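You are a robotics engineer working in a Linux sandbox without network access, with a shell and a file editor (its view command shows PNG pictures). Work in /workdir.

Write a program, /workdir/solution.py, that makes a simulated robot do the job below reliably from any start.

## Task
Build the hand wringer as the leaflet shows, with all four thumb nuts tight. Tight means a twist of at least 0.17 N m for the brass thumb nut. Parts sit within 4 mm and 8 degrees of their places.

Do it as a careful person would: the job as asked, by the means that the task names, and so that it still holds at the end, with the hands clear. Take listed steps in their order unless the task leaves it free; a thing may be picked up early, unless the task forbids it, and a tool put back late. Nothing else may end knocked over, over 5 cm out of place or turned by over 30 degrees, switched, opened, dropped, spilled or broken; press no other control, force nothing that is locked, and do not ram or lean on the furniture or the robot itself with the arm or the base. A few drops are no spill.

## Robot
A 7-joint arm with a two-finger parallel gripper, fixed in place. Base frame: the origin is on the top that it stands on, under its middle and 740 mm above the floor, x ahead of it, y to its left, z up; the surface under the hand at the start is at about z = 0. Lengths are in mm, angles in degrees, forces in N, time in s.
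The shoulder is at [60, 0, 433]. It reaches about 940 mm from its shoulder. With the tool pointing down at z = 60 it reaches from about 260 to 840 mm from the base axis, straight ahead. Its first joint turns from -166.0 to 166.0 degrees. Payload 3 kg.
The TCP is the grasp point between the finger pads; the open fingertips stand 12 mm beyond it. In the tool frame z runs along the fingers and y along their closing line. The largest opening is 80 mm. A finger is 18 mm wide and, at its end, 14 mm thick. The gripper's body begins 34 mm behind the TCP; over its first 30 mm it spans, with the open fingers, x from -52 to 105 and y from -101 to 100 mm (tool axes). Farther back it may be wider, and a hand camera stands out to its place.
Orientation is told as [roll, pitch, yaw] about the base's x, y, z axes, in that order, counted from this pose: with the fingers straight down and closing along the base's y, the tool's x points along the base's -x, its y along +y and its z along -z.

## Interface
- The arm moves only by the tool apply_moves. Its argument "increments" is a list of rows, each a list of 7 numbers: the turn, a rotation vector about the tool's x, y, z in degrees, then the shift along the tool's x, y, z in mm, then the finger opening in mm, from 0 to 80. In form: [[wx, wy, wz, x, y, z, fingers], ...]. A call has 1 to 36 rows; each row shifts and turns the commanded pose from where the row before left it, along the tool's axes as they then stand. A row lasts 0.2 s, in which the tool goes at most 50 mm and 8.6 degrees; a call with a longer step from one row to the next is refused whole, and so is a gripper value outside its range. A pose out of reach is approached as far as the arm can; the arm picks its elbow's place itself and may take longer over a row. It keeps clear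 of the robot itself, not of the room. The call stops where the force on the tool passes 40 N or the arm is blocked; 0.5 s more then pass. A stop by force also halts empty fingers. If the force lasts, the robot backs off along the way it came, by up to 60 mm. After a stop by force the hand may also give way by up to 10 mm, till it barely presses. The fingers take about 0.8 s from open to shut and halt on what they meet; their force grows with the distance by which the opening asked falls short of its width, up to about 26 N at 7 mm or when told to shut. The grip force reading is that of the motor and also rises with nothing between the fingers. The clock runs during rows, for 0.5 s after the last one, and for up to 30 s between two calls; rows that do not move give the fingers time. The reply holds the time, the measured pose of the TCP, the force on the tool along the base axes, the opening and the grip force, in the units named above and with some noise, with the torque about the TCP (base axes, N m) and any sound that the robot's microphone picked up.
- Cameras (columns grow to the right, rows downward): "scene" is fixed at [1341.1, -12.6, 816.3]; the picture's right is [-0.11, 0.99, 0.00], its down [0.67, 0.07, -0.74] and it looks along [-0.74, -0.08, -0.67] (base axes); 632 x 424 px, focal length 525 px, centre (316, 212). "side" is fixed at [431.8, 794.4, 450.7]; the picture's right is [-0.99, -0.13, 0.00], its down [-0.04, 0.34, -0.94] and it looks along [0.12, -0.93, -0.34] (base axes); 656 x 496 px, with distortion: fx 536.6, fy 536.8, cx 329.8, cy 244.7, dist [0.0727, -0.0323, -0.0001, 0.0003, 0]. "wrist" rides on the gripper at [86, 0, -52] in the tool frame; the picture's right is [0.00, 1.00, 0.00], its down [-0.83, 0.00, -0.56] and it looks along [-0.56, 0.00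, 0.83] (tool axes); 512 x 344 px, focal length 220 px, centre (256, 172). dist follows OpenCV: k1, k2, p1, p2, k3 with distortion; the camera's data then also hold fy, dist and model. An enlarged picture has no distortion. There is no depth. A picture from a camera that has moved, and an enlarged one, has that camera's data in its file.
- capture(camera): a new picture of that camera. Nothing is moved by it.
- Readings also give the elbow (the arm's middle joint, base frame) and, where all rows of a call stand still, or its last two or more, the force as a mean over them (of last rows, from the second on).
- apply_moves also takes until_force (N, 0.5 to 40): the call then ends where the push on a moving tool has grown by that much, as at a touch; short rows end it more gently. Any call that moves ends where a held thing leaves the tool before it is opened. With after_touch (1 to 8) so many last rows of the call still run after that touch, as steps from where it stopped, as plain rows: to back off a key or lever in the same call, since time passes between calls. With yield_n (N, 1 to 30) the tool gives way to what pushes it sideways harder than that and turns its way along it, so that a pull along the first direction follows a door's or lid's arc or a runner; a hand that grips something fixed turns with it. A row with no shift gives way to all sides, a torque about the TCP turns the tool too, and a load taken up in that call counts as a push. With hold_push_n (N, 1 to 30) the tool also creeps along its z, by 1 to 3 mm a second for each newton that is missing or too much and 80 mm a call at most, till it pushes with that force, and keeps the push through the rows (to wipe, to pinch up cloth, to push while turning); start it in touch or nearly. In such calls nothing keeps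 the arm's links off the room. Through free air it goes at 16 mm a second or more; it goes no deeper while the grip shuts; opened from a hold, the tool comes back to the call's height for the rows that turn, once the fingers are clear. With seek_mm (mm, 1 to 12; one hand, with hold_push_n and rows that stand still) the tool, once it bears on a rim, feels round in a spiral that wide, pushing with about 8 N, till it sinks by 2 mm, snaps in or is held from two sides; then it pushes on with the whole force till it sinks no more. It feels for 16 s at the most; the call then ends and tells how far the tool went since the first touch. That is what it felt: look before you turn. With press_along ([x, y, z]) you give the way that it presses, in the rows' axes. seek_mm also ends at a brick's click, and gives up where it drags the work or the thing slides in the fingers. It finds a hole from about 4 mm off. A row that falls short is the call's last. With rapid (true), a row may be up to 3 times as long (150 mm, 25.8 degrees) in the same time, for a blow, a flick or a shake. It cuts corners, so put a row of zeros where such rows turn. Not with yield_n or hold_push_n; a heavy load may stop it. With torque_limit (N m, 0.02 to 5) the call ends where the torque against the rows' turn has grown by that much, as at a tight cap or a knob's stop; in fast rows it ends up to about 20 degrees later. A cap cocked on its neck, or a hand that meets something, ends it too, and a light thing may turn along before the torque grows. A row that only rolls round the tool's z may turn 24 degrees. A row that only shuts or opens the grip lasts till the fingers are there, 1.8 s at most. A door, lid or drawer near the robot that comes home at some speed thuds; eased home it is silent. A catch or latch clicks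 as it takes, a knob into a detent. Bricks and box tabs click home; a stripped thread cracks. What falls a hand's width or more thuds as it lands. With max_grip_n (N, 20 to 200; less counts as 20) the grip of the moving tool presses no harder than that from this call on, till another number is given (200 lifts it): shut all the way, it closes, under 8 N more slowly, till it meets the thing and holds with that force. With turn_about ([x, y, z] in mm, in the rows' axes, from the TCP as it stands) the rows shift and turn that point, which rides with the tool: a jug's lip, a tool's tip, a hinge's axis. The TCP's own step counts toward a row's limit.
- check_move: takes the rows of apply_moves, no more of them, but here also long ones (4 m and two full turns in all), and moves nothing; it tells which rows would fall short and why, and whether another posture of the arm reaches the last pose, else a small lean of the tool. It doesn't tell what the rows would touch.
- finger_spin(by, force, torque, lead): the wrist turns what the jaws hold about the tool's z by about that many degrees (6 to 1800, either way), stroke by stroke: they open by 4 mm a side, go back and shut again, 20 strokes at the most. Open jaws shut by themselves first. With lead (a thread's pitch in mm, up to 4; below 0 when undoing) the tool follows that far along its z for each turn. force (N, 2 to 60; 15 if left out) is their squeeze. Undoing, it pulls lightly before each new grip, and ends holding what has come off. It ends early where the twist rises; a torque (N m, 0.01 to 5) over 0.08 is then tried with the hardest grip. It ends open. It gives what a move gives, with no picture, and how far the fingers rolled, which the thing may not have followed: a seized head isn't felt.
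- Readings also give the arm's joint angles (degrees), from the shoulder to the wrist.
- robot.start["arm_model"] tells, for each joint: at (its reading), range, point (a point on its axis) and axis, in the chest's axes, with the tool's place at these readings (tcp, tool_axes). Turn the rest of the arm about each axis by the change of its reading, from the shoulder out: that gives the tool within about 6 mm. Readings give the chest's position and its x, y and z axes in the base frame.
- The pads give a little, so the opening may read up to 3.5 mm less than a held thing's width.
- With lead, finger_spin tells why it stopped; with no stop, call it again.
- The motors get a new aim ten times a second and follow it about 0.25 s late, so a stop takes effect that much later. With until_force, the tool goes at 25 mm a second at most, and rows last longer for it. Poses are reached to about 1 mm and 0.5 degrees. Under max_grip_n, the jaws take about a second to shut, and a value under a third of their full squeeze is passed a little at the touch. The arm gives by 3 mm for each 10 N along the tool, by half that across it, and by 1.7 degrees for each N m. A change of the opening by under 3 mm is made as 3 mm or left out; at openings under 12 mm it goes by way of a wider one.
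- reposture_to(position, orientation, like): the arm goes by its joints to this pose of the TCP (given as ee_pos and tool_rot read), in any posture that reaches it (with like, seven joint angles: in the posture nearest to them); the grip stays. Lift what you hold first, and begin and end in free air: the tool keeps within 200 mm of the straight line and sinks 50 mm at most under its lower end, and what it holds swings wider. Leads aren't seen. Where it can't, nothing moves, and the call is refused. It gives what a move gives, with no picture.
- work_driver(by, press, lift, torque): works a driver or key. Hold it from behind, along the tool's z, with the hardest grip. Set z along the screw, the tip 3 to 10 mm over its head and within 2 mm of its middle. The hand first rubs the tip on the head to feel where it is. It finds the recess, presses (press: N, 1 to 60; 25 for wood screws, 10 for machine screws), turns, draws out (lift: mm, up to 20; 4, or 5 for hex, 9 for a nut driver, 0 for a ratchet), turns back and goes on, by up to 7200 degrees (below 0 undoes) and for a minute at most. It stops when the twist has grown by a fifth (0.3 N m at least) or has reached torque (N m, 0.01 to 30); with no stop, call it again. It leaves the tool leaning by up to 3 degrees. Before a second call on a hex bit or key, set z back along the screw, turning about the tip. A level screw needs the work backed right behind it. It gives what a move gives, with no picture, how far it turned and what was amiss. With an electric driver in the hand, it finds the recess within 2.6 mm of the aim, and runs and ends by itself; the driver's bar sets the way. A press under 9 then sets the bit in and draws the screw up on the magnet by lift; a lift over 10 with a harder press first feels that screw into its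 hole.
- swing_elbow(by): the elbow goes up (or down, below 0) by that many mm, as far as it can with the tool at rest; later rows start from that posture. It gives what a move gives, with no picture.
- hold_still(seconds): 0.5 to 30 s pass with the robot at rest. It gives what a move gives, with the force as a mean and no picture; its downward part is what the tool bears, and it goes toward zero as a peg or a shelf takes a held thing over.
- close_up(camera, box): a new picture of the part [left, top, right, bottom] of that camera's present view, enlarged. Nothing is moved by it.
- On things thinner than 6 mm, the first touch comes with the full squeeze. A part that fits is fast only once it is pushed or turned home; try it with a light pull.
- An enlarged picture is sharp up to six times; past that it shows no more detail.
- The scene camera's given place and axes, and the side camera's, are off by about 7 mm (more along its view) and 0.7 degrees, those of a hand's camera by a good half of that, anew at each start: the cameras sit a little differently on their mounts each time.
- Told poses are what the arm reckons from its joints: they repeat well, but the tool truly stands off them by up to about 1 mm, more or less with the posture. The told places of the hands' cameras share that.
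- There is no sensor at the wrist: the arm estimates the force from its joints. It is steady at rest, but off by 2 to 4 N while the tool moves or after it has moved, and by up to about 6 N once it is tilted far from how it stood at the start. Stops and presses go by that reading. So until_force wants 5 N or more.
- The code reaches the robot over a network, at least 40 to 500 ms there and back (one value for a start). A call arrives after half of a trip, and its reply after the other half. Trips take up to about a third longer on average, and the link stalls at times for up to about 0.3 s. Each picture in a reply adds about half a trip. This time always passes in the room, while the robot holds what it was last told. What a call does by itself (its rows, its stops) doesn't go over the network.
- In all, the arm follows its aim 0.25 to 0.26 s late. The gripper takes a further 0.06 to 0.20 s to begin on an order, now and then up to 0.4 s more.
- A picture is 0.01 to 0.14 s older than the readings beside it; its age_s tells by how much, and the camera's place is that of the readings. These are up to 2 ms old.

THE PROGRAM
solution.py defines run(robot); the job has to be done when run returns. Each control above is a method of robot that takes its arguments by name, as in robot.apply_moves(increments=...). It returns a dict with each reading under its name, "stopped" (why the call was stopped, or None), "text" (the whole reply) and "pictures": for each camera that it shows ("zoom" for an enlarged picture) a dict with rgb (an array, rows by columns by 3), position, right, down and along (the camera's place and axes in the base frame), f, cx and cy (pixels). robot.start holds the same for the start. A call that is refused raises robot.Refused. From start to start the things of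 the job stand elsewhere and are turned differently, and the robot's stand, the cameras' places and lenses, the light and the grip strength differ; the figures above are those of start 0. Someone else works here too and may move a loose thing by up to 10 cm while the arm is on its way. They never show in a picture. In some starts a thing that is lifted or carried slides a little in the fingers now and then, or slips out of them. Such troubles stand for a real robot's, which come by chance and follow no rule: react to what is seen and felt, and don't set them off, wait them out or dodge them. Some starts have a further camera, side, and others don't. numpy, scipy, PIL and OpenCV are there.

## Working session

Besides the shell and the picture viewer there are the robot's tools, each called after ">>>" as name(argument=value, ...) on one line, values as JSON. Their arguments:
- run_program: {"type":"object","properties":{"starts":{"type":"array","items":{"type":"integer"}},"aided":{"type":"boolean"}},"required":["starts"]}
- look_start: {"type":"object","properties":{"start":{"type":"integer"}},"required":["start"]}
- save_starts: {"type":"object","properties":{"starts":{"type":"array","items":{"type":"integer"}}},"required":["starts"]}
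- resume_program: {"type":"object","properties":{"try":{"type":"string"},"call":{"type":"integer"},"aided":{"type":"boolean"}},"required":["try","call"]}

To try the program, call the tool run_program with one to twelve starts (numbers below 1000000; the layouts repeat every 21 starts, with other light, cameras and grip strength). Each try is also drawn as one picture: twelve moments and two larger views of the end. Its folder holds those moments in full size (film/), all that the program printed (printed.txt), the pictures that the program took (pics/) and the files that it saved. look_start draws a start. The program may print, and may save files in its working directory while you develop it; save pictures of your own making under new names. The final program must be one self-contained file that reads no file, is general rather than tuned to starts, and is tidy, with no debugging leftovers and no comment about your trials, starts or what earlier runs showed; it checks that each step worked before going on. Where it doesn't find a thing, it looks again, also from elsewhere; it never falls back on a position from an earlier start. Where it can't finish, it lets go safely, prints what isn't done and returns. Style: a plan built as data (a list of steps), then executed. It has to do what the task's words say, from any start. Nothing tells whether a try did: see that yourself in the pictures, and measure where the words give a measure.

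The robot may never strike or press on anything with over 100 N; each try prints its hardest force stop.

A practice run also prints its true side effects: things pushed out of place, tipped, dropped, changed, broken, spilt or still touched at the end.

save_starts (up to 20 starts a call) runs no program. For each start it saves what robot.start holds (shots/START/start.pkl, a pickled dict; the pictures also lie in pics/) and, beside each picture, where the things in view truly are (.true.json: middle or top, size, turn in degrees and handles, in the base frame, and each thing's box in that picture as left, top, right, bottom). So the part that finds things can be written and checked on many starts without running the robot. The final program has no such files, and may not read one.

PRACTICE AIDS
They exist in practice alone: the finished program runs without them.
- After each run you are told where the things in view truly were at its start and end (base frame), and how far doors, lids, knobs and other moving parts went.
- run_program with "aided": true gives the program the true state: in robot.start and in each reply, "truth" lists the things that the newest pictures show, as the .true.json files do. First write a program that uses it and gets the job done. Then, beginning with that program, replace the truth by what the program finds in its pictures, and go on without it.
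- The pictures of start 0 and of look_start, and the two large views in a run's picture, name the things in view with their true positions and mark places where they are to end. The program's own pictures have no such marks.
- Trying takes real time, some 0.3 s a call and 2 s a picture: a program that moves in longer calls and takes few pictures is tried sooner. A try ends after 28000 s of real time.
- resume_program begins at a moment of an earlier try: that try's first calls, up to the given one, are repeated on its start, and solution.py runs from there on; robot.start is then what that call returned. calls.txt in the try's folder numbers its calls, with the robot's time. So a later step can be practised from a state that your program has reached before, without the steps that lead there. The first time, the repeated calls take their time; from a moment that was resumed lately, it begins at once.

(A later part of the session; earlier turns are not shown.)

View /workdir/v/m.png

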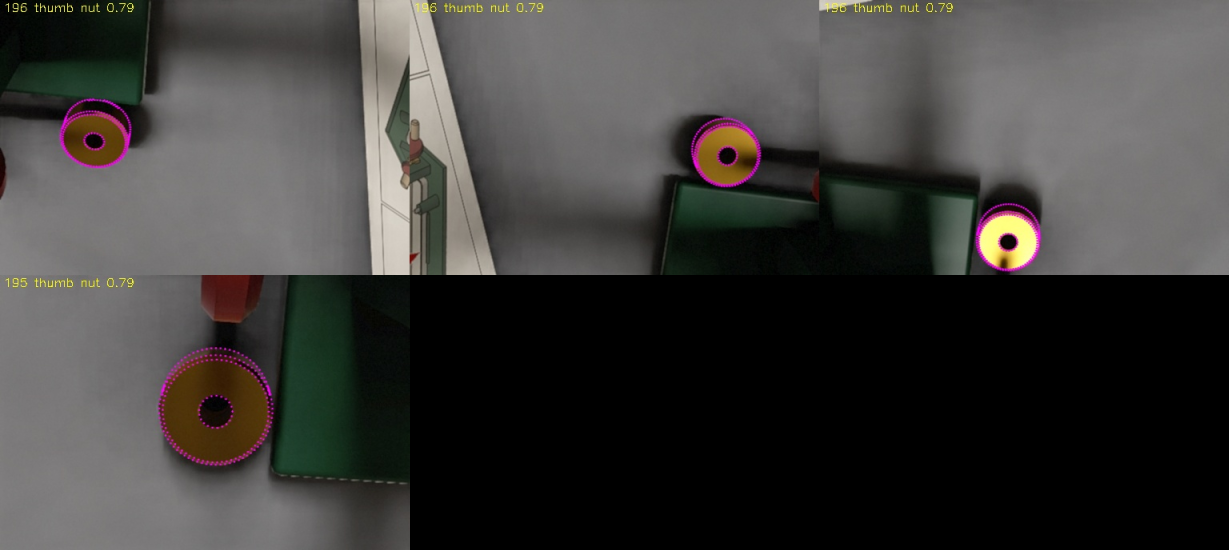

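```bash
cd /workdir; ls; wc -l src/*.py; cat src/70_job.py
```

```text
__pycache__
ba1.py
c1.py
c2.py
dbg.py
debug.py
dev.py
e1.py
e2.py
e3.py
e4.py
e5.py
e6.py
e7.py
e8.py
e9.py
ed.py
ev.sh
f1.py
f2.py
f3.py
f4.py
f5.py
f6.py
f7.py
f8.py
geo.py
grid.py
kin.py
leaf.pkl
lib0.py
mk.sh
mkp.sh
mont.py
n1.py
n2.py
o1.txt
o2.txt
pics
probe.py
q1.py
q2.py
q3.py
q4.py
q5.py
q6.py
runs
s1.py
shots
showlog.py
sl.py
solution.py
src
src_bak1
src_bak10
src_bak2
src_bak3
src_bak4
src_bak5
src_bak6
src_bak7
src_bak8
src_bak9
start0
t1.py
t2.py
t3.py
t4.py
t5.py
t6.py
t7.py
t8.py
t9.py
t_v.py
tmp_run.py
tr.py
tr.sh
v
x1.py
   254 src/10_geometry.py
   314 src/20_parts.py
   235 src/30_vision.py
   307 src/40_arm.py
   329 src/50_eyes.py
   330 src/60_plan.py
   544 src/70_job.py
  2313 total


# ---------------------------------------------------------------- doing the job

TRIES = 10
TIGHT = 0.185  # N m: the twist that a nut has to stand
LEAD, STROKE = 1.0, 255.0


class Job:
    """load is what the jaws hold, bench the outline of the used part of the table, drawn how far the rack has come."""

    def __init__(self, robot):
        self.robot, self.arm = robot, Arm(robot)
        self.scene = Scene(self.arm, [Thing(STAND, np.eye(4))])
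        self.eyes, self.planner = Eyes(robot, self.arm, self.scene), Planner(self.arm, self.scene)
        self.load, self.bench, self.drawn = None, None, 0.0
        self.built, self.trouble = {}, None

    # ------------------------------------------------------------ moving

    def check(self, stopped):
        """Raises a setback if the last move was stopped, or if the load has left the jaws."""
        if self.load and self.arm.width < self.load.grip.width - 6:
            thing, self.load = self.load.thing, None
            self.forget([thing], self.arm.tool)
            raise Setback(f"the {thing.kind.name} has slipped out of the jaws")
        if self.load:
            self.load.thing.place = self.arm.tool @ self.load.in_hand
        if stopped:
            raise Setback(f"the arm was stopped: {stopped}")

    def move(self, tool, mm=15.0):
        self.check(self.arm.slide(tool, mm))

    def feel(self, tool, mm=5.0, force=10.0):
        """Moves slowly toward a pose till it touches something; tells how far it is left from the pose."""
        left = apart(self.arm.tool, tool)[0]
        while True:
            before, stopped = left, self.arm.slide(tool, mm, until_force=force)
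            self.check(None)
            left = apart(self.arm.tool, tool)[0]
            if not stopped or left < 1.5 or left > before - 1.5:
                return left

    def travel(self, joints):
        arm = self.arm
        route = None if joints is None else self.scene.route(joints, arm.width, self.load)
        if route is None:
            raise Setback("there is no free way for the arm")
        up, down = route
        for posture in up:
            self.move(arm.forward(posture)[0])
        self.check(arm.swing(down[0]))
        for posture in down[1:]:
            self.move(arm.forward(posture)[0], 12)

    def face(self, points, distance, skip=(), unlike=(), pitch=20):
        """Brings the camera to where it sees the points, with the tool turned otherwise than in the poses unlike."""
        for farther in (0, 50, 100, 160):
            postures = [joints for joints in self.eyes.viewpoints(points, distance + farther, skip, self.load, pitch)
                        if all(apart(self.arm.forward(joints)[0], tool)[1] > 70 for tool in unlike)]
            for joints in postures[:3]:
                if self.scene.route(joints, self.arm.width, self.load):
                    return self.travel(joints)
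        raise Setback("the camera can't be brought there")

    # ------------------------------------------------------------ looking round

    def look_over(self):
        """Finds the frame and the leaflet, moving the arm out of the picture if need be."""
        arm, picture = self.arm, self.robot.start["pictures"]["scene"]
        for share in (1.0, 0.55, 0.8, None):
            frame, leaflet = overview(picture)
            if leaflet is not None:
                self.scene.things += [Thing(FRAME, frame), Thing(LEAFLET, leaflet)]
                return
            if share:
                self.move(shifted(arm.tool, (315 - arm.tool[2, 3]) * Z))
                target = (arm.tool if frame is None else frame)[:3, 3] * (share, share, 0)
                target *= max(1, 330 / np.linalg.norm(target))
                joints = arm.posture(pose(target + 315 * Z, arm.tool[:3, :3]))
                if joints is not None:
                    self.check(arm.swing(joints))
                picture = self.robot.capture(camera="scene")["pictures"]["scene"]
        raise Setback("the frame and the leaflet are not to be seen")

    def find_frame(self, spread, turn):
        frame = self.scene.frame
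        for distance in (380, 440, 330):
            self.face(carry(frame.place, FRAME.shape.corners), distance, [frame])
            view = self.eyes.picture()
            self.eyes.learn_table(view)
            score, place = self.eyes.locate(frame, spread, turn, view)
            if score > FOUND:
                self.scene.move_frame(place)
                return view
            spread, turn = 130, 45
        raise Setback("the frame is not to be seen")

    def orient(self):
        """Finds the frame, the leaflet and how the camera sits on the hand."""
        scene, eyes = self.scene, self.eyes
        scene.things[1:] = []
        self.look_over()
        leaflet, before = scene.all_of(LEAFLET)[0], scene.frame.place
        behind = (inverse(before) @ self.arm.tool)[1, 3] - 120
        if behind > 0:
            self.move(shifted(self.arm.tool, -behind * before[:3, 1]))
        views = [self.find_frame(45, 6)]
        leaflet.place = scene.frame.place @ inverse(before) @ leaflet.place
        for side, count in ((1, 4), (-1, 2)):
            cheek, taken = carry(scene.frame.place, grid((0, 25, 0), 25) + (side * 112, 0, 130)), []
            with contextlib.suppress(Setback):
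                for _ in range(count):
                    self.face(cheek, 150, [scene.frame], taken)
                    taken.append(self.arm.tool)
                    views.append(eyes.picture())
        if len(views) < 4 or eyes.calibrate(views) < FOUND:
            raise Setback("the views of the frame don't agree")
        self.face(carry(leaflet.place, grid((230, 20, 0), 20) - 20 * Y), 380)
        score, place = eyes.locate(leaflet, 25, 5, eyes.picture())
        if score > FOUND:
            leaflet.place = place

    def missing(self):
        """The kinds of which the plan needs more than are known."""
        wanted = collections.Counter(step.kind for step in PLAN)
        return [kind for kind, count in wanted.items() if len(self.scene.all_of(kind)) < count]

    def forget(self, things, place):
        """Strikes things off the scene, to be looked for from this place outward."""
        self.scene.things = [thing for thing in self.scene.things if thing not in things]
        self.trouble = place[:3, 3] * (1, 1, 0)

    def examine(self, kind, point):
        """Looks at a point from up to three sides, and adds the thing to the scene if it lies there."""
        scene, tools, views, span = self.scene, [], [], 0.5 * kind.size + 22
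        with contextlib.suppress(Setback):
            for _ in range(3):
                self.face(point + grid((span / 2, span / 2, 0), span / 4), 215 + 0.4 * kind.size, unlike=tools, pitch=0)
                tools.append(self.arm.tool)
                view = self.eyes.picture(point + grid((1, 1, 1), 1) * (span, span, 20))
                views.append(self.eyes.expect(Thing(kind, pose(point)), view))
        room = len(views) > 1 and carve(kind, views, point, scene)
        score, place = fit_tumbled(kind, views, *room, scene) if room else (0, None)
        if score > (SURE if kind.size > 100 else FOUND):
            crossed = [t for t in scene.things if t.kind is not RACK and kind.shape.gap(t.kind.shape, inverse(place) @ t.place, 0) < -3]
            if all(t.kind.grips and t.seat is None for t in crossed):
                self.forget(crossed, place)
                scene.add(Thing(kind, settled(kind, place)))

    def find_anew(self, thing):
        """Looks how a thing has come to lie."""
        self.forget([thing], thing.place)
        self.examine(thing.kind, carry(thing.place, thing.kind.shape.middle))
        self.survey()

    def call_roll(self, view, unchecked):
        """Looks again at the unchecked parts in a view that lie near the place of trouble or don't show their colour."""
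        for thing in [thing for thing in self.scene.strewn() if thing in unchecked]:
            core = carry(thing.place, thing.kind.shape.core)
            view.cover(self.eyes.bodies(thing))
            if view.shows(core).mean() < 0.8 or apart(thing.place, view.camera)[0] > 450:
                continue
            unchecked.remove(thing)
            if np.linalg.norm(core - self.trouble, axis=1).min() < 60 or view.at(view.likeness(thing.kind.colour), core).mean() < 0.5:
                score, thing.place = self.eyes.locate(thing, 10, 15)
                if score < SURE:
                    self.scene.things.remove(thing)
        view.cover(self.eyes.bodies())

    def retrieve(self, view, tried):
        """Examines the points of a view at which a lost thing may lie, but for those tried."""
        suspects = [(kind, point) for kind in self.missing() for point in self.eyes.suspects(view, kind)]
        for kind, point in sorted(suspects, key=lambda suspect: np.linalg.norm(suspect[1] - self.trouble)):
            if kind in self.missing() and all(np.linalg.norm(point - other) > 18 for other in tried[kind]):
                tried[kind].append(point)
                self.examine(kind, point)
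        return np.zeros((0, 3))

    def survey(self):
        """Looks over the bench, from the place of trouble outward, till all parts are known or it has been everywhere."""
        scene, eyes, first = self.scene, self.eyes, self.bench is None
        tried, unchecked = collections.defaultdict(list), scene.strewn()
        points = carry(scene.frame.place, grid((690, 300, 0), 30) + (0, -60, 8 if first else 18))
        points = points[(np.linalg.norm((points - self.arm.points[0])[:, :2], axis=1) < 900) & (points[:, 0] > 120)]
        x, y, _ = carry(inverse(scene.all_of(LEAFLET)[0].place), points).T
        points = points[(np.abs(x) > 220) | (y < -5)]
        points = points[in_sight(points, np.array([600, 0, 5000]), eyes.bodies()[1:]) if first else scene.distance(points) > 2]
        seed = scene.frame.place[:3, 3] if self.trouble is None else self.trouble
        weights, leads = np.exp(-np.linalg.norm(points - seed, axis=1) / 160), np.zeros(len(points), bool)
        near = np.linalg.norm(points[:, None] - points, axis=2) < 110
        for look in range(16):
            if look and not self.missing():
                break
            patch = near[np.argmax(near @ (weights * np.where(leads, 100, 1)))]
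            unseen = patch & (first | (weights > 0.1 * weights[patch].max()))
            weights[patch] *= 0.2
            leads[patch] = False
            try:
                self.face(points[unseen], 340)
            except Setback:
                weights[patch] *= 0.01
                continue
            view = eyes.picture()
            view.gauge(eyes.table, eyes.bodies()[1:])
            view.cover(eyes.bodies())
            self.trouble = seed
            if not first:
                self.call_roll(view, unchecked)
            doubts = eyes.spot(view, self.missing) if first else self.retrieve(view, tried)
            doubted = np.linalg.norm(points[:, None] - doubts[::5], axis=2).min(1, initial=99) < 45
            seen = view.inside(view.project(points), 20) & (np.linalg.norm(points - view.camera[:3, 3], axis=1) < 500)
            for shift in grid((12, 12, 0), 12)[::2]:
                seen &= view.shows(points + shift)
            weights[seen & ~doubted] *= 0.01
            leads |= doubted
        self.trouble = None
        if first:
            corners = [carry(thing.place, thing.kind.shape.corners) for thing in scene.things[1:]]
            self.bench = ConvexHull(np.vstack([[np.zeros(3)], *corners])[:, :2]).equations

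    # ------------------------------------------------------------ taking and laying down

    def go_over(self, thing, joints, opening):
        """Brings the hand over a thing and takes a close look at it; tells how far off it was, in mm and degrees."""
        if self.scene.clearance(self.arm.joints, opening) > 5:
            self.arm.jaws(opening)
        self.travel(joints)
        score, place = self.eyes.locate(thing, 8, 12)
        if score < FOUND:
            self.forget([thing], thing.place)
            raise Setback(f"the {thing.kind.name} is no longer where it lay")
        if not thing.kind.period and abs(place[2, 2]) > 0.99:
            place = pose(place[:3, 3], thing.place[:3, :3])
        off = apart(thing.place, place)
        self.scene.move(thing, place)
        return off

    def reach_for(self, take):
        """Brings the open jaws round a thing."""
        arm, thing = self.arm, take.thing
        distance, angle = self.go_over(thing, take.joints, take.opening)
        if distance > 2.5 or angle > 3:
            take = self.planner.take(thing, take.grip)
            if take is None:
                raise Setback(f"the {thing.kind.name} has to be taken another way")
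        tool = thing.place @ take.grip.tool
        if abs(take.opening - arm.opening) > 1:
            arm.jaws(take.opening)
        self.move(between(tool, tool @ standoff(thing.kind), 0.6), 10)
        if self.feel(tool) > 3:
            self.planner.failed.append(tool)
            self.trouble = tool[:3, 3]
            raise Setback(f"something is in the way of the jaws at the {thing.kind.name}")

    def grasp(self, take):
        arm, thing, grip = self.arm, take.thing, take.grip
        self.reach_for(take)
        arm.jaws(0)
        if not -5 < arm.width - grip.width < 2:
            self.planner.failed.append(arm.tool)
            self.trouble = arm.tool[:3, 3]
            arm.jaws(take.opening)
            raise Setback(f"the jaws have not closed on the {thing.kind.name}")
        in_hand = inverse(grip.tool)
        in_hand[[0, 2], 3] = (inverse(arm.tool) @ thing.place)[[0, 2], 3]
        self.load = Load(thing, in_hand, grip, thing.place)

    def lift(self):
        if self.feel(shifted(self.arm.tool, LIFT * Z), force=25) > 4:
            raise Setback(f"the {self.load.thing.kind.name} is caught")

    def let_go(self, place):
        self.load.thing.place, width, self.load = place, self.load.grip.width, None
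        self.arm.jaws(width + 5)

    def withdraw(self, kind):
        """Draws the open jaws back from a thing on the table."""
        self.feel(self.arm.tool @ pose((0, 0, -20)), force=15)
        self.move(self.arm.tool @ standoff(kind) @ pose((0, 0, 20)))

    def lay_down(self, place):
        """Lays the load at a place; if it has slid so that the hand has no room there, as if it had not slid."""
        thing, grip = self.load.thing, self.load.grip
        tool = place @ inverse(self.load.in_hand)
        if not self.planner.follow([shifted(tool, LIFT * Z), tool], grip.width + 5, [thing]):
            tool = place @ grip.tool
        if max(np.array(apart(self.arm.tool, tool)) - (LIFT, 0)) > 5:
            joints = self.arm.posture(tool)
            self.travel(None if joints is None else self.arm.solve(shifted(tool, LIFT * Z), joints))
        if self.feel(shifted(tool, 6 * Z), 2.5, 7) < 1.5:
            self.feel(shifted(tool, -Z), 1, 7)
        self.let_go(place)
        self.withdraw(thing.kind)

    def turn_over(self, tools, place):
        """Lays the held tray over its far end; from then on it is to be laid at the place."""
        self.travel(self.arm.posture(tools[0]))
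        short = self.feel(tools[1], 3, 7)
        grip = self.load.grip.swivelled(self.load.grip.swivel)
        self.load = Load(self.load.thing, inverse(grip.tool), grip, place)
        for tool in tools[2:]:
            self.move(shifted(tool, short * Z), 8)

    def lay_aside(self, thing):
        take = self.planner.any_take(thing)
        place = take and self.planner.spot(take, self.bench)
        if place is None:
            return False
        self.grasp(take)
        self.lift()
        if take.grip.swivel:
            self.turn_over(self.planner.turnover(take), place)
        self.lay_down(place)
        if take.grip.face:
            self.find_anew(thing)
        return True

    def nudge(self, thing):
        """Slides a hemmed-in thing to where it can be taken; tells whether there is a way to."""
        nudge = self.planner.nudge(thing)
        if nudge is None:
            return False
        if self.go_over(thing, nudge.joints, 0)[0] < 3:
            self.arm.jaws(0)
            self.feel(shifted(nudge.tool, 6 * Z))
            self.feel(shifted(nudge.tool, -2 * Z), 2, 6)
            self.arm.drag(nudge.shift)
            thing.place = shifted(thing.place, nudge.shift)
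            self.feel(shifted(self.arm.tool, 6 * Z), force=15)
            self.withdraw(thing.kind)
            self.find_anew(thing)
        return True

    def haul(self, take, distance):
        """Draws the rack along by its top roller."""
        self.grasp(take)
        start, origin, way = self.arm.tool, self.load.origin, self.scene.riders()[0].place[:3, 1]
        self.feel(shifted(start, distance * way), force=18)
        gone = (self.arm.tool - start)[:3, 3] @ way
        self.let_go(origin)
        self.scene.move(take.thing, shifted(origin, gone * way))
        self.drawn += gone
        self.withdraw(TOP_ROLLER)

    def make_room(self, step):
        """Moves things till the step's part can be taken, and returns how to take it."""
        planner = self.planner
        for turn in range(12):
            if turn < 6 and (thing := planner.astray()) and self.lay_aside(thing):
                continue
            if step.kind in ROLLERS and (haul := planner.haul(step, self.drawn)) and haul[1]:
                self.haul(*haul)
                continue
            if take := planner.ways(step):
                return take
            thing = planner.in_the_way(step, self.drawn)
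            if not (thing and self.lay_aside(thing)) and not any(self.nudge(t) for t in self.scene.strewn() if t.kind is step.kind):
                break
        for thing in self.scene.loose(step.kind):
            self.forget([thing], thing.place)
        raise Setback(f"the arm can't get at the {step.kind.name}")

    # ------------------------------------------------------------ building in

    def sight_frame(self, step, spread):
        """Measures the frame round the step's seat."""
        score, frame = self.eyes.frame_near(step.seat[0], 45 + step.kind.size / 2, spread)
        if score < FOUND:
            self.find_frame(130, 45)
            raise Setback("the frame is no longer where it stood")
        self.scene.move_frame(frame)

    def sight_load(self, spread):
        """Measures how the held part sits in the jaws."""
        load = self.load
        score, in_hand = self.eyes.in_hand(load, spread)
        if score < LIKELY:
            raise Setback(f"the {load.thing.kind.name} doesn't sit in the jaws as it should")
        load.in_hand, load.thing.place = in_hand, self.arm.tool @ in_hand

    def build_in(self, step):
        arm, load = self.arm, self.load
        put = min(self.planner.puts(step, load.grip, [load.thing]), default=None,
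                  key=lambda put: put.cost + 0.03 * abs(put.joints[6] - arm.joints[6]))
        if put is None:
            raise Setback(f"the {step.kind.name} can't be built in with this grip")

        def tool_at(height):
            return self.planner.over_seat(step, put.turn, height) @ unrolled(step.kind, load.grip) @ inverse(load.in_hand)

        def short():
            return (arm.tool - tool_at(step.release))[2, 3]

        def sight_load(spread):
            self.sight_load(spread)
            joints = arm.solve(tool_at(step.release), put.joints)
            if joints is None or self.planner.beside(without=[load.thing]).scene.clearance(joints, load.grip.width) < -0.5:
                load.tries = 0
                raise Setback(f"the {step.kind.name} has slid in the jaws")

        self.travel(put.joints)
        if step.aside:
            self.move(shifted(arm.tool, step.aside * self.scene.frame.place[:3, 1]))
        sight_load(6)
        self.sight_frame(step, 6)
        self.move(tool_at(clear_height(step.kind) - 3), 10)
        if self.feel(tool_at(step.entry + 7)) > 3:
            raise Setback(f"the {step.kind.name} has met something over its seat")
        sight_load(2)
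        if step.kind is not BOARD:
            self.sight_frame(step, 2)
        self.move(tool_at(step.entry + 3), 6)
        if self.feel(tool_at(max(step.entry - 6, step.release)), 1, 12) < 1.5:
            self.feel(tool_at(step.release), 4, 12)
        if short() > step.slack / 2:
            arm.seek()
            self.feel(shifted(arm.tool, -max(0, short()) * Z), 4, 12)
        if short() > step.slack:
            raise Setback(f"the {step.kind.name} doesn't go into its seat")
        self.built[step], load.thing.seat = load.thing, flat(*step.seat, put.turn)
        self.let_go(self.scene.frame.place @ load.thing.seat)
        self.rise()

    def inspect(self, step, thing, play=3.5, least=SURE):
        """Whether a part sits in its seat to within play mm and fits with the least score, as seen from up to three sides."""
        tools = []
        for _ in range(3):
            self.face(carry(thing.place, thing.kind.shape.skin[::7]), 60 + max(90, thing.kind.size), [thing], tools)
            tools.append(self.arm.tool)
            self.sight_frame(step, 3)
            score, distance, angle = self.eyes.seated(thing)
            if score > least and distance < play and angle < 7:
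                return True
        return False

    def has_fallen_in(self, step):
        """Whether a part that was lost near its seat lies in it."""
        thing = Thing(step.kind, self.scene.frame.place @ flat(*step.seat), flat(*step.seat))
        if step.kind in self.missing() and self.trouble is not None and np.linalg.norm((self.trouble - thing.place[:3, 3])[:2]) < 60:
            self.scene.things.append(thing)
            try:
                if self.inspect(step, thing, least=CERTAIN):
                    self.built[step] = thing
            finally:
                if step not in self.built:
                    self.scene.things.remove(thing)
        return step in self.built

    def fit(self, step):
        """Builds in the step's part, and makes sure that it sits in its place."""
        if step not in self.built and not self.load:
            if self.has_fallen_in(step):
                return
            if step.kind in self.missing() or self.trouble is not None:
                self.survey()
            self.grasp(self.make_room(step))
            self.lift()
            self.load.tries = 1
        if self.load:
            self.build_in(step)
        thing = self.built[step]
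        if not self.inspect(step, thing):
            self.forget([self.built.pop(step)], thing.place)
            raise Setback(f"the {step.kind.name} doesn't sit in its seat")

    def tighten(self, step):
        """Runs a nut down its thread till the pads slip on it, and tries its twist."""
        arm, nut, grip = self.arm, self.built[step], NUT.grips[0]
        put = min(self.planner.puts(step, grip, [nut]), default=None, key=lambda put: put.cost + 0.1 * abs(put.joints[6] - arm.mid_roll))
        if put is None:
            raise Setback("the jaws can't get at the nut")
        opening = grip.width + 10
        arm.jaws(opening)
        self.travel(put.joints)
        self.sight_frame(step, 6)
        if self.feel(self.planner.over_seat(step, put.turn, step.seat[2] - step.thread / 2) @ grip.tool, 3) > 2:
            raise Setback("something is in the way of the jaws at the nut")
        self.check(arm.roll((arm.mid_roll - STROKE / 2 - put.joints[6], opening)))
        start, needed, tight = arm.aim, int(360 * (step.thread / LEAD + 1) / STROKE), False
        for stroke in range(needed + 4):
            self.check(arm.roll((STROKE, 0), (-STROKE, opening)))
            if stroke >= needed:
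                tight = arm.resists(TIGHT)
                self.check(arm.roll((yaw_of(inverse(arm.aim) @ start), opening)))
                if tight:
                    break
        self.check(arm.roll((STROKE / 2, 0), wait=False))  # jaws that shut as they turn give the last bit of twist
        arm.jaws(opening)
        nut.seat[2, 3] = step.seat[2] - step.thread
        self.scene.move_frame(self.scene.frame.place)
        self.rise()
        if not tight or not self.inspect(step, nut, 2.5):
            raise Setback("the nut is not yet tight")

    # ------------------------------------------------------------ setbacks

    def rise(self):
        """Lifts the hand straight up, gently at first."""
        self.feel(shifted(self.arm.tool, 25 * Z), force=15)
        self.move(shifted(self.arm.tool, max(0, 200 - self.arm.tool[2, 3]) * Z))

    def recover(self):
        """Brings the hand clear after a setback; a load that has no tries left is laid back, to be taken anew."""
        if self.arm.tool[2, 3] < 250:
            self.feel(shifted(self.arm.tool, 25 * Z), force=15)
        if self.load and self.load.tries:
            self.load.tries -= 1
        elif self.load:
            self.planner.failed.append(self.load.origin @ self.load.grip.tool)
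            self.lay_down(self.load.origin)

    def persist(self, action, *arguments):
        """Does something, beginning anew after each setback; tells whether it got done."""
        for attempt in range(TRIES):
            try:
                if attempt:
                    self.recover()
                action(*arguments)
                return True
            except Setback as setback:
                print(f"Setback: {setback}.")
        return False

    def finish(self):
        """Lays what the jaws still hold back, or else down where it is, and takes the hand clear."""
        if self.load:
            with contextlib.suppress(Setback):
                self.lay_down(self.load.origin)
        if self.load:
            self.feel(shifted(self.arm.tool, -self.arm.tool[2, 3] * Z), 3, 7)
            self.let_go(self.load.thing.place)
        self.move(shifted(self.arm.tool, max(0, 280 - self.arm.tool[2, 3]) * Z))


def run(robot):
    job, todo = Job(robot), list(PLAN)
    if job.persist(job.orient):
        while todo and job.persist(job.fit, todo[0]) and (not todo[0].thread or job.persist(job.tighten, todo[0])):
            todo.pop(0)
    job.persist(job.finish)
    print("Not done: " + "; ".join(map(str, todo)) if todo else "The wringer is built.")
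```

```bash
cd /workdir; cat src/60_plan.py
```

```text
# ---------------------------------------------------------------- the plan, and how to take and to put a part

class Step(NamedTuple):
    """A part and its seat on the frame.

    It first meets the frame at the height entry and is let go at the height release, or up to slack higher,
    leaning outward by lean. A part that would hide the frame is first held aside by so much. A nut is then turned
    down its thread, which is so many mm long.
    """
    kind: Kind
    seat: tuple
    entry: float
    release: float
    slack: float
    lean: float = 0.0
    aside: float = 0.0
    thread: float = 0.0

    def __str__(self):
        return f"{self.kind.name} at {self.seat[:2]}"


PLAN = [
    Step(TRAY, (0, 0, 10), 14, 10.5, 4.5, aside=-75),
    *(Step(LOWER_BLOCK, (a * 112, 0, 20), 125, 90, 28) for a in SIDES),
    Step(CRANK_ROLLER, (0, 0, 46), 139, 46, 14, aside=-50),
    Step(TOP_ROLLER, (0, 0, 82), 139, 82, 14, aside=-50),
    *(Step(UPPER_BLOCK, (a * 112, 0, 94), 125, 95.5, 12) for a in SIDES),
    *(Step(BUFFER, (a * 112, 0, 108), 125, 108, 6) for a in SIDES),
    *(Step(YOKE, (a * 112, 0, 125.2), 150, 125.2, 12) for a in SIDES),
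    *(Step(NUT, (a * 112, b * 25, 141.2), 150, 141.5, 6, thread=6) for b in SIDES for a in SIDES),
    *(Step(BOARD, (0, b * 54, 48), 58, 53, 3.2, -b * 13, -b * 85) for b in SIDES[::-1]),
]
LIFT = 30.0
RACK_PLAY = 38.0  # how far from its place the rack may be left


class Take(NamedTuple):
    """How a thing is taken: the grip, the opening of the jaws and the posture above it."""
    cost: float
    thing: Thing
    grip: Grip
    opening: float
    joints: np.ndarray


class Put(NamedTuple):
    """How a part is built in: its turn on the frame and the posture above the frame."""
    cost: float
    turn: float
    joints: np.ndarray


class Nudge(NamedTuple):
    """How a thing is slid under the shut finger tips: the tool's pose on it, the shift and the posture above it."""
    tool: np.ndarray
    shift: np.ndarray
    joints: np.ndarray


def standoff(kind):
    """The shift of the tool from a grip back to where the camera sees the whole part."""
    return pose((0, 0, -120 if kind.size > 100 else -65))


def clear_height(kind):
    """The height at which a part passes over the studs."""
    return STUD_TOP + 15 - kind.shape.corners[0, 2]


def unrolled(kind, grip):
    """The turn with which a part goes in: the top roller may go in at any roll, so the hand stands upright."""
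    return grip.upright @ inverse(grip.tool) if kind is TOP_ROLLER else np.eye(4)


@contextlib.contextmanager
def supposing(things, motion):
    """Moves things in thought, for the time of a with block."""
    places = [thing.place for thing in things]
    for thing in things:
        thing.place = motion @ thing.place
    try:
        yield
    finally:
        for thing, place in zip(things, places):
            thing.place = place


class Planner:
    """Chooses grips and postures that the arm reaches without touching anything; failed lists grips' poses that did not do."""

    def __init__(self, arm, scene):
        self.arm, self.scene = arm, scene
        self.failed = []

    def beside(self, more=(), without=()):
        """A planner for the scene with some things added and some left out."""
        return Planner(self.arm, Scene(self.arm, [t for t in self.scene.things if t not in without] + list(more)))

    def over_seat(self, step, turn, height):
        """The place of a part on its way into its seat."""
        x, y, _ = step.seat
        return self.scene.frame.place @ twist((x, y, height, step.lean, 0, 0)) @ flat(0, 0, 0, turn)

    def follow(self, tools, opening, skip):
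        """The cost of going through these poses and the posture at the last one, or None."""
        if any(self.scene.gap(hand_shape(round(opening)), tool, skip) < 1.2 for tool in tools[1:]):
            return None
        cost, joints = 0.0, None
        for tool in tools:
            joints = self.arm.posture(tool) if joints is None else self.arm.solve(tool, joints)
            if joints is None or self.scene.elbow_room(joints) < 8:
                return None
            play = np.minimum(joints - self.arm.low, self.arm.high - joints)
            if play[6] < 4:
                return None
            cost += np.maximum(0, 12 - play).sum()
        return cost, joints

    def toll(self, tool):
        """What a pose of the tool costs for being like those that have failed."""
        return sum(20 * (abs(tool[:3, 1] @ other[:3, 1]) > 0.9) + 25 * (sum(apart(tool, other)) < 6)
                   for other in self.failed if apart(tool, other)[0] < 30)

    def take(self, thing, grip):
        tool = thing.place @ grip.tool
        for play in (12, 8, 5):
            opening = min(80.0, grip.width + play)
            hand = hand_shape(round(opening))
            fitting = carry(tool, hand.hull)[:, 2].min() > 1.5 and hand.gap(thing.kind.shape, inverse(grip.tool), 1) > 0
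            if fitting and (gap := self.scene.gap(hand, tool, [thing], table=False)) > 2:
                above = tool @ standoff(thing.kind)
                way = self.follow([tool, shifted(tool, LIFT * Z), between(tool, above, 0.5), above], opening, [thing])
                cost = grip.cost + 3 * max(0, 8 - gap) + 2 * (12 - play) + self.toll(tool)
                take = way and Take(cost + way[0], thing, grip, opening, way[1])
                return take if take and (not grip.swivel or self.turnover(take)) else None
        return None

    def best_take(self, thing, grips):
        best = None
        for grip in sorted(grips, key=lambda grip: grip.cost):
            take = self.take(thing, grip) if best is None or grip.cost < best.cost else None
            if take and (best is None or take.cost < best.cost):
                best = take
        return best

    def any_take(self, thing):
        """The best way to take a thing that is only to be laid elsewhere, or None."""
        kind = thing.kind
        return self.best_take(thing, kind.grips) or self.best_take(thing, HAULS if kind in ROLLERS else holds(kind))

    def puts(self, step, grip, skip):
        """The ways to build in a part that is held with this grip."""
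        opening = grip.width + 5
        for turn in np.arange(0, 360, step.kind.period or 15):
            tools = [self.over_seat(step, turn, height) @ unrolled(step.kind, grip) @ grip.tool
                     for height in (step.release, step.entry + 5, clear_height(step.kind))]
            gap = self.scene.gap(hand_shape(round(opening)), tools[0], skip)
            way = gap > 0.7 and self.follow(tools, opening, skip)
            if way:
                yield Put(way[0] + 3 * max(0, 5 - gap), turn, way[1])

    def ways(self, step):
        """The best way to take a loose part that also lets the arm build it in, or None."""
        things, best, known = self.scene.loose(step.kind), None, {}
        for grip, thing in sorted(itertools.product(step.kind.grips, things), key=lambda pair: pair[0].cost):
            if best and grip.cost >= best.cost:
                break
            take = self.take(thing, grip)
            if take is None:
                continue
            like = grip if step.kind.period else next(g for g in step.kind.grips if g.pitch == grip.pitch)
            if like not in known:
                known[like] = list(self.puts(step, like, [thing]))
            for put in known[like]:
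                turning = abs(take.joints[6] - self.arm.joints[6]) + abs(take.joints[6] - put.joints[6])
                cost = take.cost + put.cost + 0.03 * turning
                if best is None or cost < best.cost:
                    best = take._replace(cost=cost)
        return best

    def haul(self, step, drawn):
        """How to draw the rack on so that the arm gets at the step's roller: a take (None if it stays) and a distance.

        The rack has been drawn toward the robot by drawn so far. Returns None if no distance will do.
        """
        riders = self.scene.riders()
        if not {step.kind, TOP_ROLLER} <= {rider.kind for rider in riders}:
            return None
        top, options = riders[1], []
        for distances in (np.arange(0, 125 - drawn, 5), np.arange(-5, -RACK_PLAY - drawn - 1, -5)):
            for distance in distances:
                with supposing(riders, pose(distance * riders[0].place[:3, 1])):
                    if distance and min(self.scene.gap(t.kind.shape, t.place, riders, table=False) for t in riders) < 5:
                        break
                    far = abs(drawn + distance) > RACK_PLAY - (4 if distance else 0)
                    toll = (30 if distance else 0) + abs(distance) / 2 + (30 if far else 0)
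                    if (far and step.kind is TOP_ROLLER) or any(cost < toll for cost, _ in options):
                        continue
                    take = self.ways(step)
                    if take:
                        options.append((take.cost + toll, distance))
        for share, (_, distance) in itertools.product((1, 0.5), sorted(options)):
            if not distance:
                return None, 0
            for grip in sorted(HAULS, key=lambda grip: grip.cost):
                takes = []
                for part in (0, 1, 0.33, 0.67):
                    with supposing(riders, pose(part * share * distance * riders[0].place[:3, 1])):
                        takes.append(self.take(top, grip) if all(takes) else None)
                if all(takes):
                    return takes[0]._replace(opening=min(take.opening for take in takes)), share * distance
        return None

    def in_the_way(self, step, drawn):
        """A thing that has to be laid elsewhere before the step can be done, or None."""
        scene, others, riders = self.scene, self.scene.strewn(), self.scene.riders()
        if any(rider.kind is step.kind for rider in riders):
            haul = self.beside(without=others).haul(step, drawn)
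            with supposing(riders, pose((haul[1] if haul else 0) * riders[0].place[:3, 1])):
                return next((t for t in others if Scene(self.arm, riders).gap(t.kind.shape, t.place, table=False) < 6), None)
        parts = scene.loose(step.kind)
        for part in parts:
            if self.any_take(part):
                return part
        for part in parts:
            for other in sorted(others, key=lambda t: scene.gap(part.kind.shape, part.place, set(scene.things) - {t}, False))[:5]:
                if other is not part and self.any_take(other) and self.beside(without=[other]).any_take(part):
                    return other
        return None

    def nudge(self, thing):
        """How to slide a hemmed-in thing to where it can be taken, or else to where it has the most room; or None."""
        def takeable(shift, choice):
            with supposing([thing], pose(0.7 * shift)):
                take = next(filter(None, (self.take(thing, grip) for grip in choice)), None)
            with supposing([thing], pose(shift)):
                return take and self.take(thing, take.grip)

        shape, scene, tools, options = thing.kind.shape, self.scene, [], []
        skin = carry(thing.place, shape.skin)
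        top = skin[skin[:, 2] > skin[:, 2].max() - 0.5]
        middle = top.mean(0)
        end = top[np.linalg.norm(top - middle, axis=1).argmax()] - middle
        for share, pitch, roll, yaw in itertools.product((0, 0.4, -0.4, 0.8, -0.8), (0, 20, -20, 40), (0, 15, -15), ROUND):
            axes = spin(yaw * Z) @ DOWN @ spin((roll, pitch, 0))
            tips = grid((1, 1, 0), 1) * (9, 14, 0) @ axes.T + 12 * axes[:, 2]
            tool = pose(middle + share * end - tips[tips[:, 2] < tips[:, 2].min() + 0.5].mean(0), axes)
            if len(tools) < 60 and (gap := scene.gap(hand_shape(0), tool, [thing])) > 2.5:
                tools += [(abs(pitch) + 2 * abs(roll) + 40 * abs(share) + 3 * max(0, 8 - gap), tool)]
        room = min(3, scene.gap(shape, thing.place, [thing], table=False) - 0.5)
        for bearing in range(0, 360, 20):
            able = [tool for _, tool in sorted(tools, key=lambda pair: pair[0])]
            for distance in range(10, 101, 10):
                shift = distance * spin(bearing * Z) @ X
                able = [tool for tool in able if scene.gap(hand_shape(0), shifted(tool, shift), [thing]) > 2.5]
                gap = scene.gap(shape, shifted(thing.place, shift), [thing], table=False)
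                if not able or gap < room:
                    break
                options.append((distance, gap, shift, able))
        nearest, freest = sorted(options, key=lambda o: o[0]), sorted(options, key=lambda o: o[0] / 10 - o[1])
        for choice, order in ((thing.kind.grips, nearest), (holds(thing.kind), nearest), (None, freest)):
            for distance, _, shift, able in order:
                if not choice or (distance % 20 == 0 and takeable(shift, choice)):
                    for tool in able:
                        way = self.follow([shifted(tool, shift), tool, *(tool @ pose(-back * Z) for back in (20, 40, 65))], 0, [thing])
                        if way:
                            return Nudge(tool, shift, way[1])
        return None

    def turnover(self, take):
        """The tool's poses that stand the far end of an upturned tray on the frame's base and lay the tray over; or None."""
        grip, frame, tools = take.grip, self.scene.frame.place, []
        across = frame @ flat(0, -26, 11, -90 * np.sign(grip.tool[0, 3]))
        for slope in range(75, -1, -15):
            angle = np.interp(slope, (0, 45, 75), (grip.swivel, -30, 0))
            tools.append(turned(across, -slope * frame[:3, 0], carry(frame, (0, 66, 11))) @ grip.swivelled(angle).tool)
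        tools = [shifted(tools[0], LIFT * Z), *tools, shifted(tools[-1], LIFT * Z)]
        return tools if self.follow(tools, grip.width, [take.thing]) else None

    def later(self, kind):
        """A planner for the scene with the frame built up as far as it is when the last part of this kind is taken."""
        last = max(k for k, step in enumerate(PLAN) if step.kind is kind)
        return self.beside(Thing(step.kind, self.over_seat(step, 0, step.seat[2])) for step in PLAN[:last])

    def astray(self):
        """A part that lies tipped or will be hemmed in by the time that it is needed, and can be taken now; or None."""
        loose = self.scene.strewn() + self.scene.riders()[1:]
        for part in self.scene.strewn():
            later = self.later(part.kind).beside(without=loose)
            if not any(later.take(part, grip) for grip in part.kind.grips) and self.any_take(part):
                return part
        return None

    def spot(self, take, bench):
        """A free place within the bench's outline to lay the thing, where it is easy to take again, or None."""
        thing, frame, riders = take.thing, self.scene.frame.place, self.scene.riders()
        grip = take.grip.swivelled(take.grip.swivel) if take.grip.swivel else take.grip
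        kind, later = thing.kind, self.later(thing.kind)
        if self.scene.loose(CRANK_ROLLER) and kind not in (TRAY, LOWER_BLOCK):
            later = later.beside(Thing(t.kind, shifted(t.place, distance * riders[0].place[:3, 1]))
                                 for t in riders for distance in (35, 70))
        next_grips = [other for other in holds(kind) if other.face == grip.face] if grip.left else kind.grips
        least = min(other.cost for other in next_grips)
        next_grips = sorted((other for other in next_grips if other.cost < least + 12),
                            key=lambda other: -abs(other.tool[:3, 1] @ grip.tool[:3, 1]))[:6]
        lay, rest = laying(kind.shape, grip), lying(kind.shape, FACES[grip.face * bool(grip.left)])
        points = carry(frame, grid((450, 300, 0), 15)) * (1, 1, 0)
        points = points[np.abs(np.linalg.norm(points - self.arm.points[0] * (1, 1, 0), axis=1) - 480) < 220]
        points = points[np.argsort(np.linalg.norm(points - thing.place[:3, 3], axis=1))][3:]
        yaws = (0, 180, 90, 270, 45, 135, 225, 315)
        places = [(flat(x, y, 0, yaw_of(frame) + yaw), None) for x, y, _ in points for yaw in yaws]
        if kind is TRAY:
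            places[:0] = [(board.place @ flat(0, 0, 10, yaw), board) for yaw in yaws for board in self.scene.loose(BOARD)]
        for room, (place, under) in itertools.product((24, 14), places):
            corners = carry(place @ lay, kind.shape.corners)[:, :2]
            if not under and ((corners @ bench[:, :2].T + bench[:, 2]).max() > 0
                              or later.scene.gap(kind.shape, place @ lay, [thing], table=False) < room):
                continue
            if under and later.scene.gap(kind.shape, place, [thing, *self.scene.loose(BOARD)], table=False) < 10:
                continue
            with supposing([thing], place @ lay @ inverse(thing.place)):
                down = self.take(thing, grip)
            with supposing([thing], place @ rest @ inverse(thing.place)):
                again = filter(None, (later.take(thing, other) for other in next_grips))
                if down and down.cost < grip.cost + 55 - room and any(other.cost < least + 48 - room for other in again):
                    return place @ lay
        return None
```

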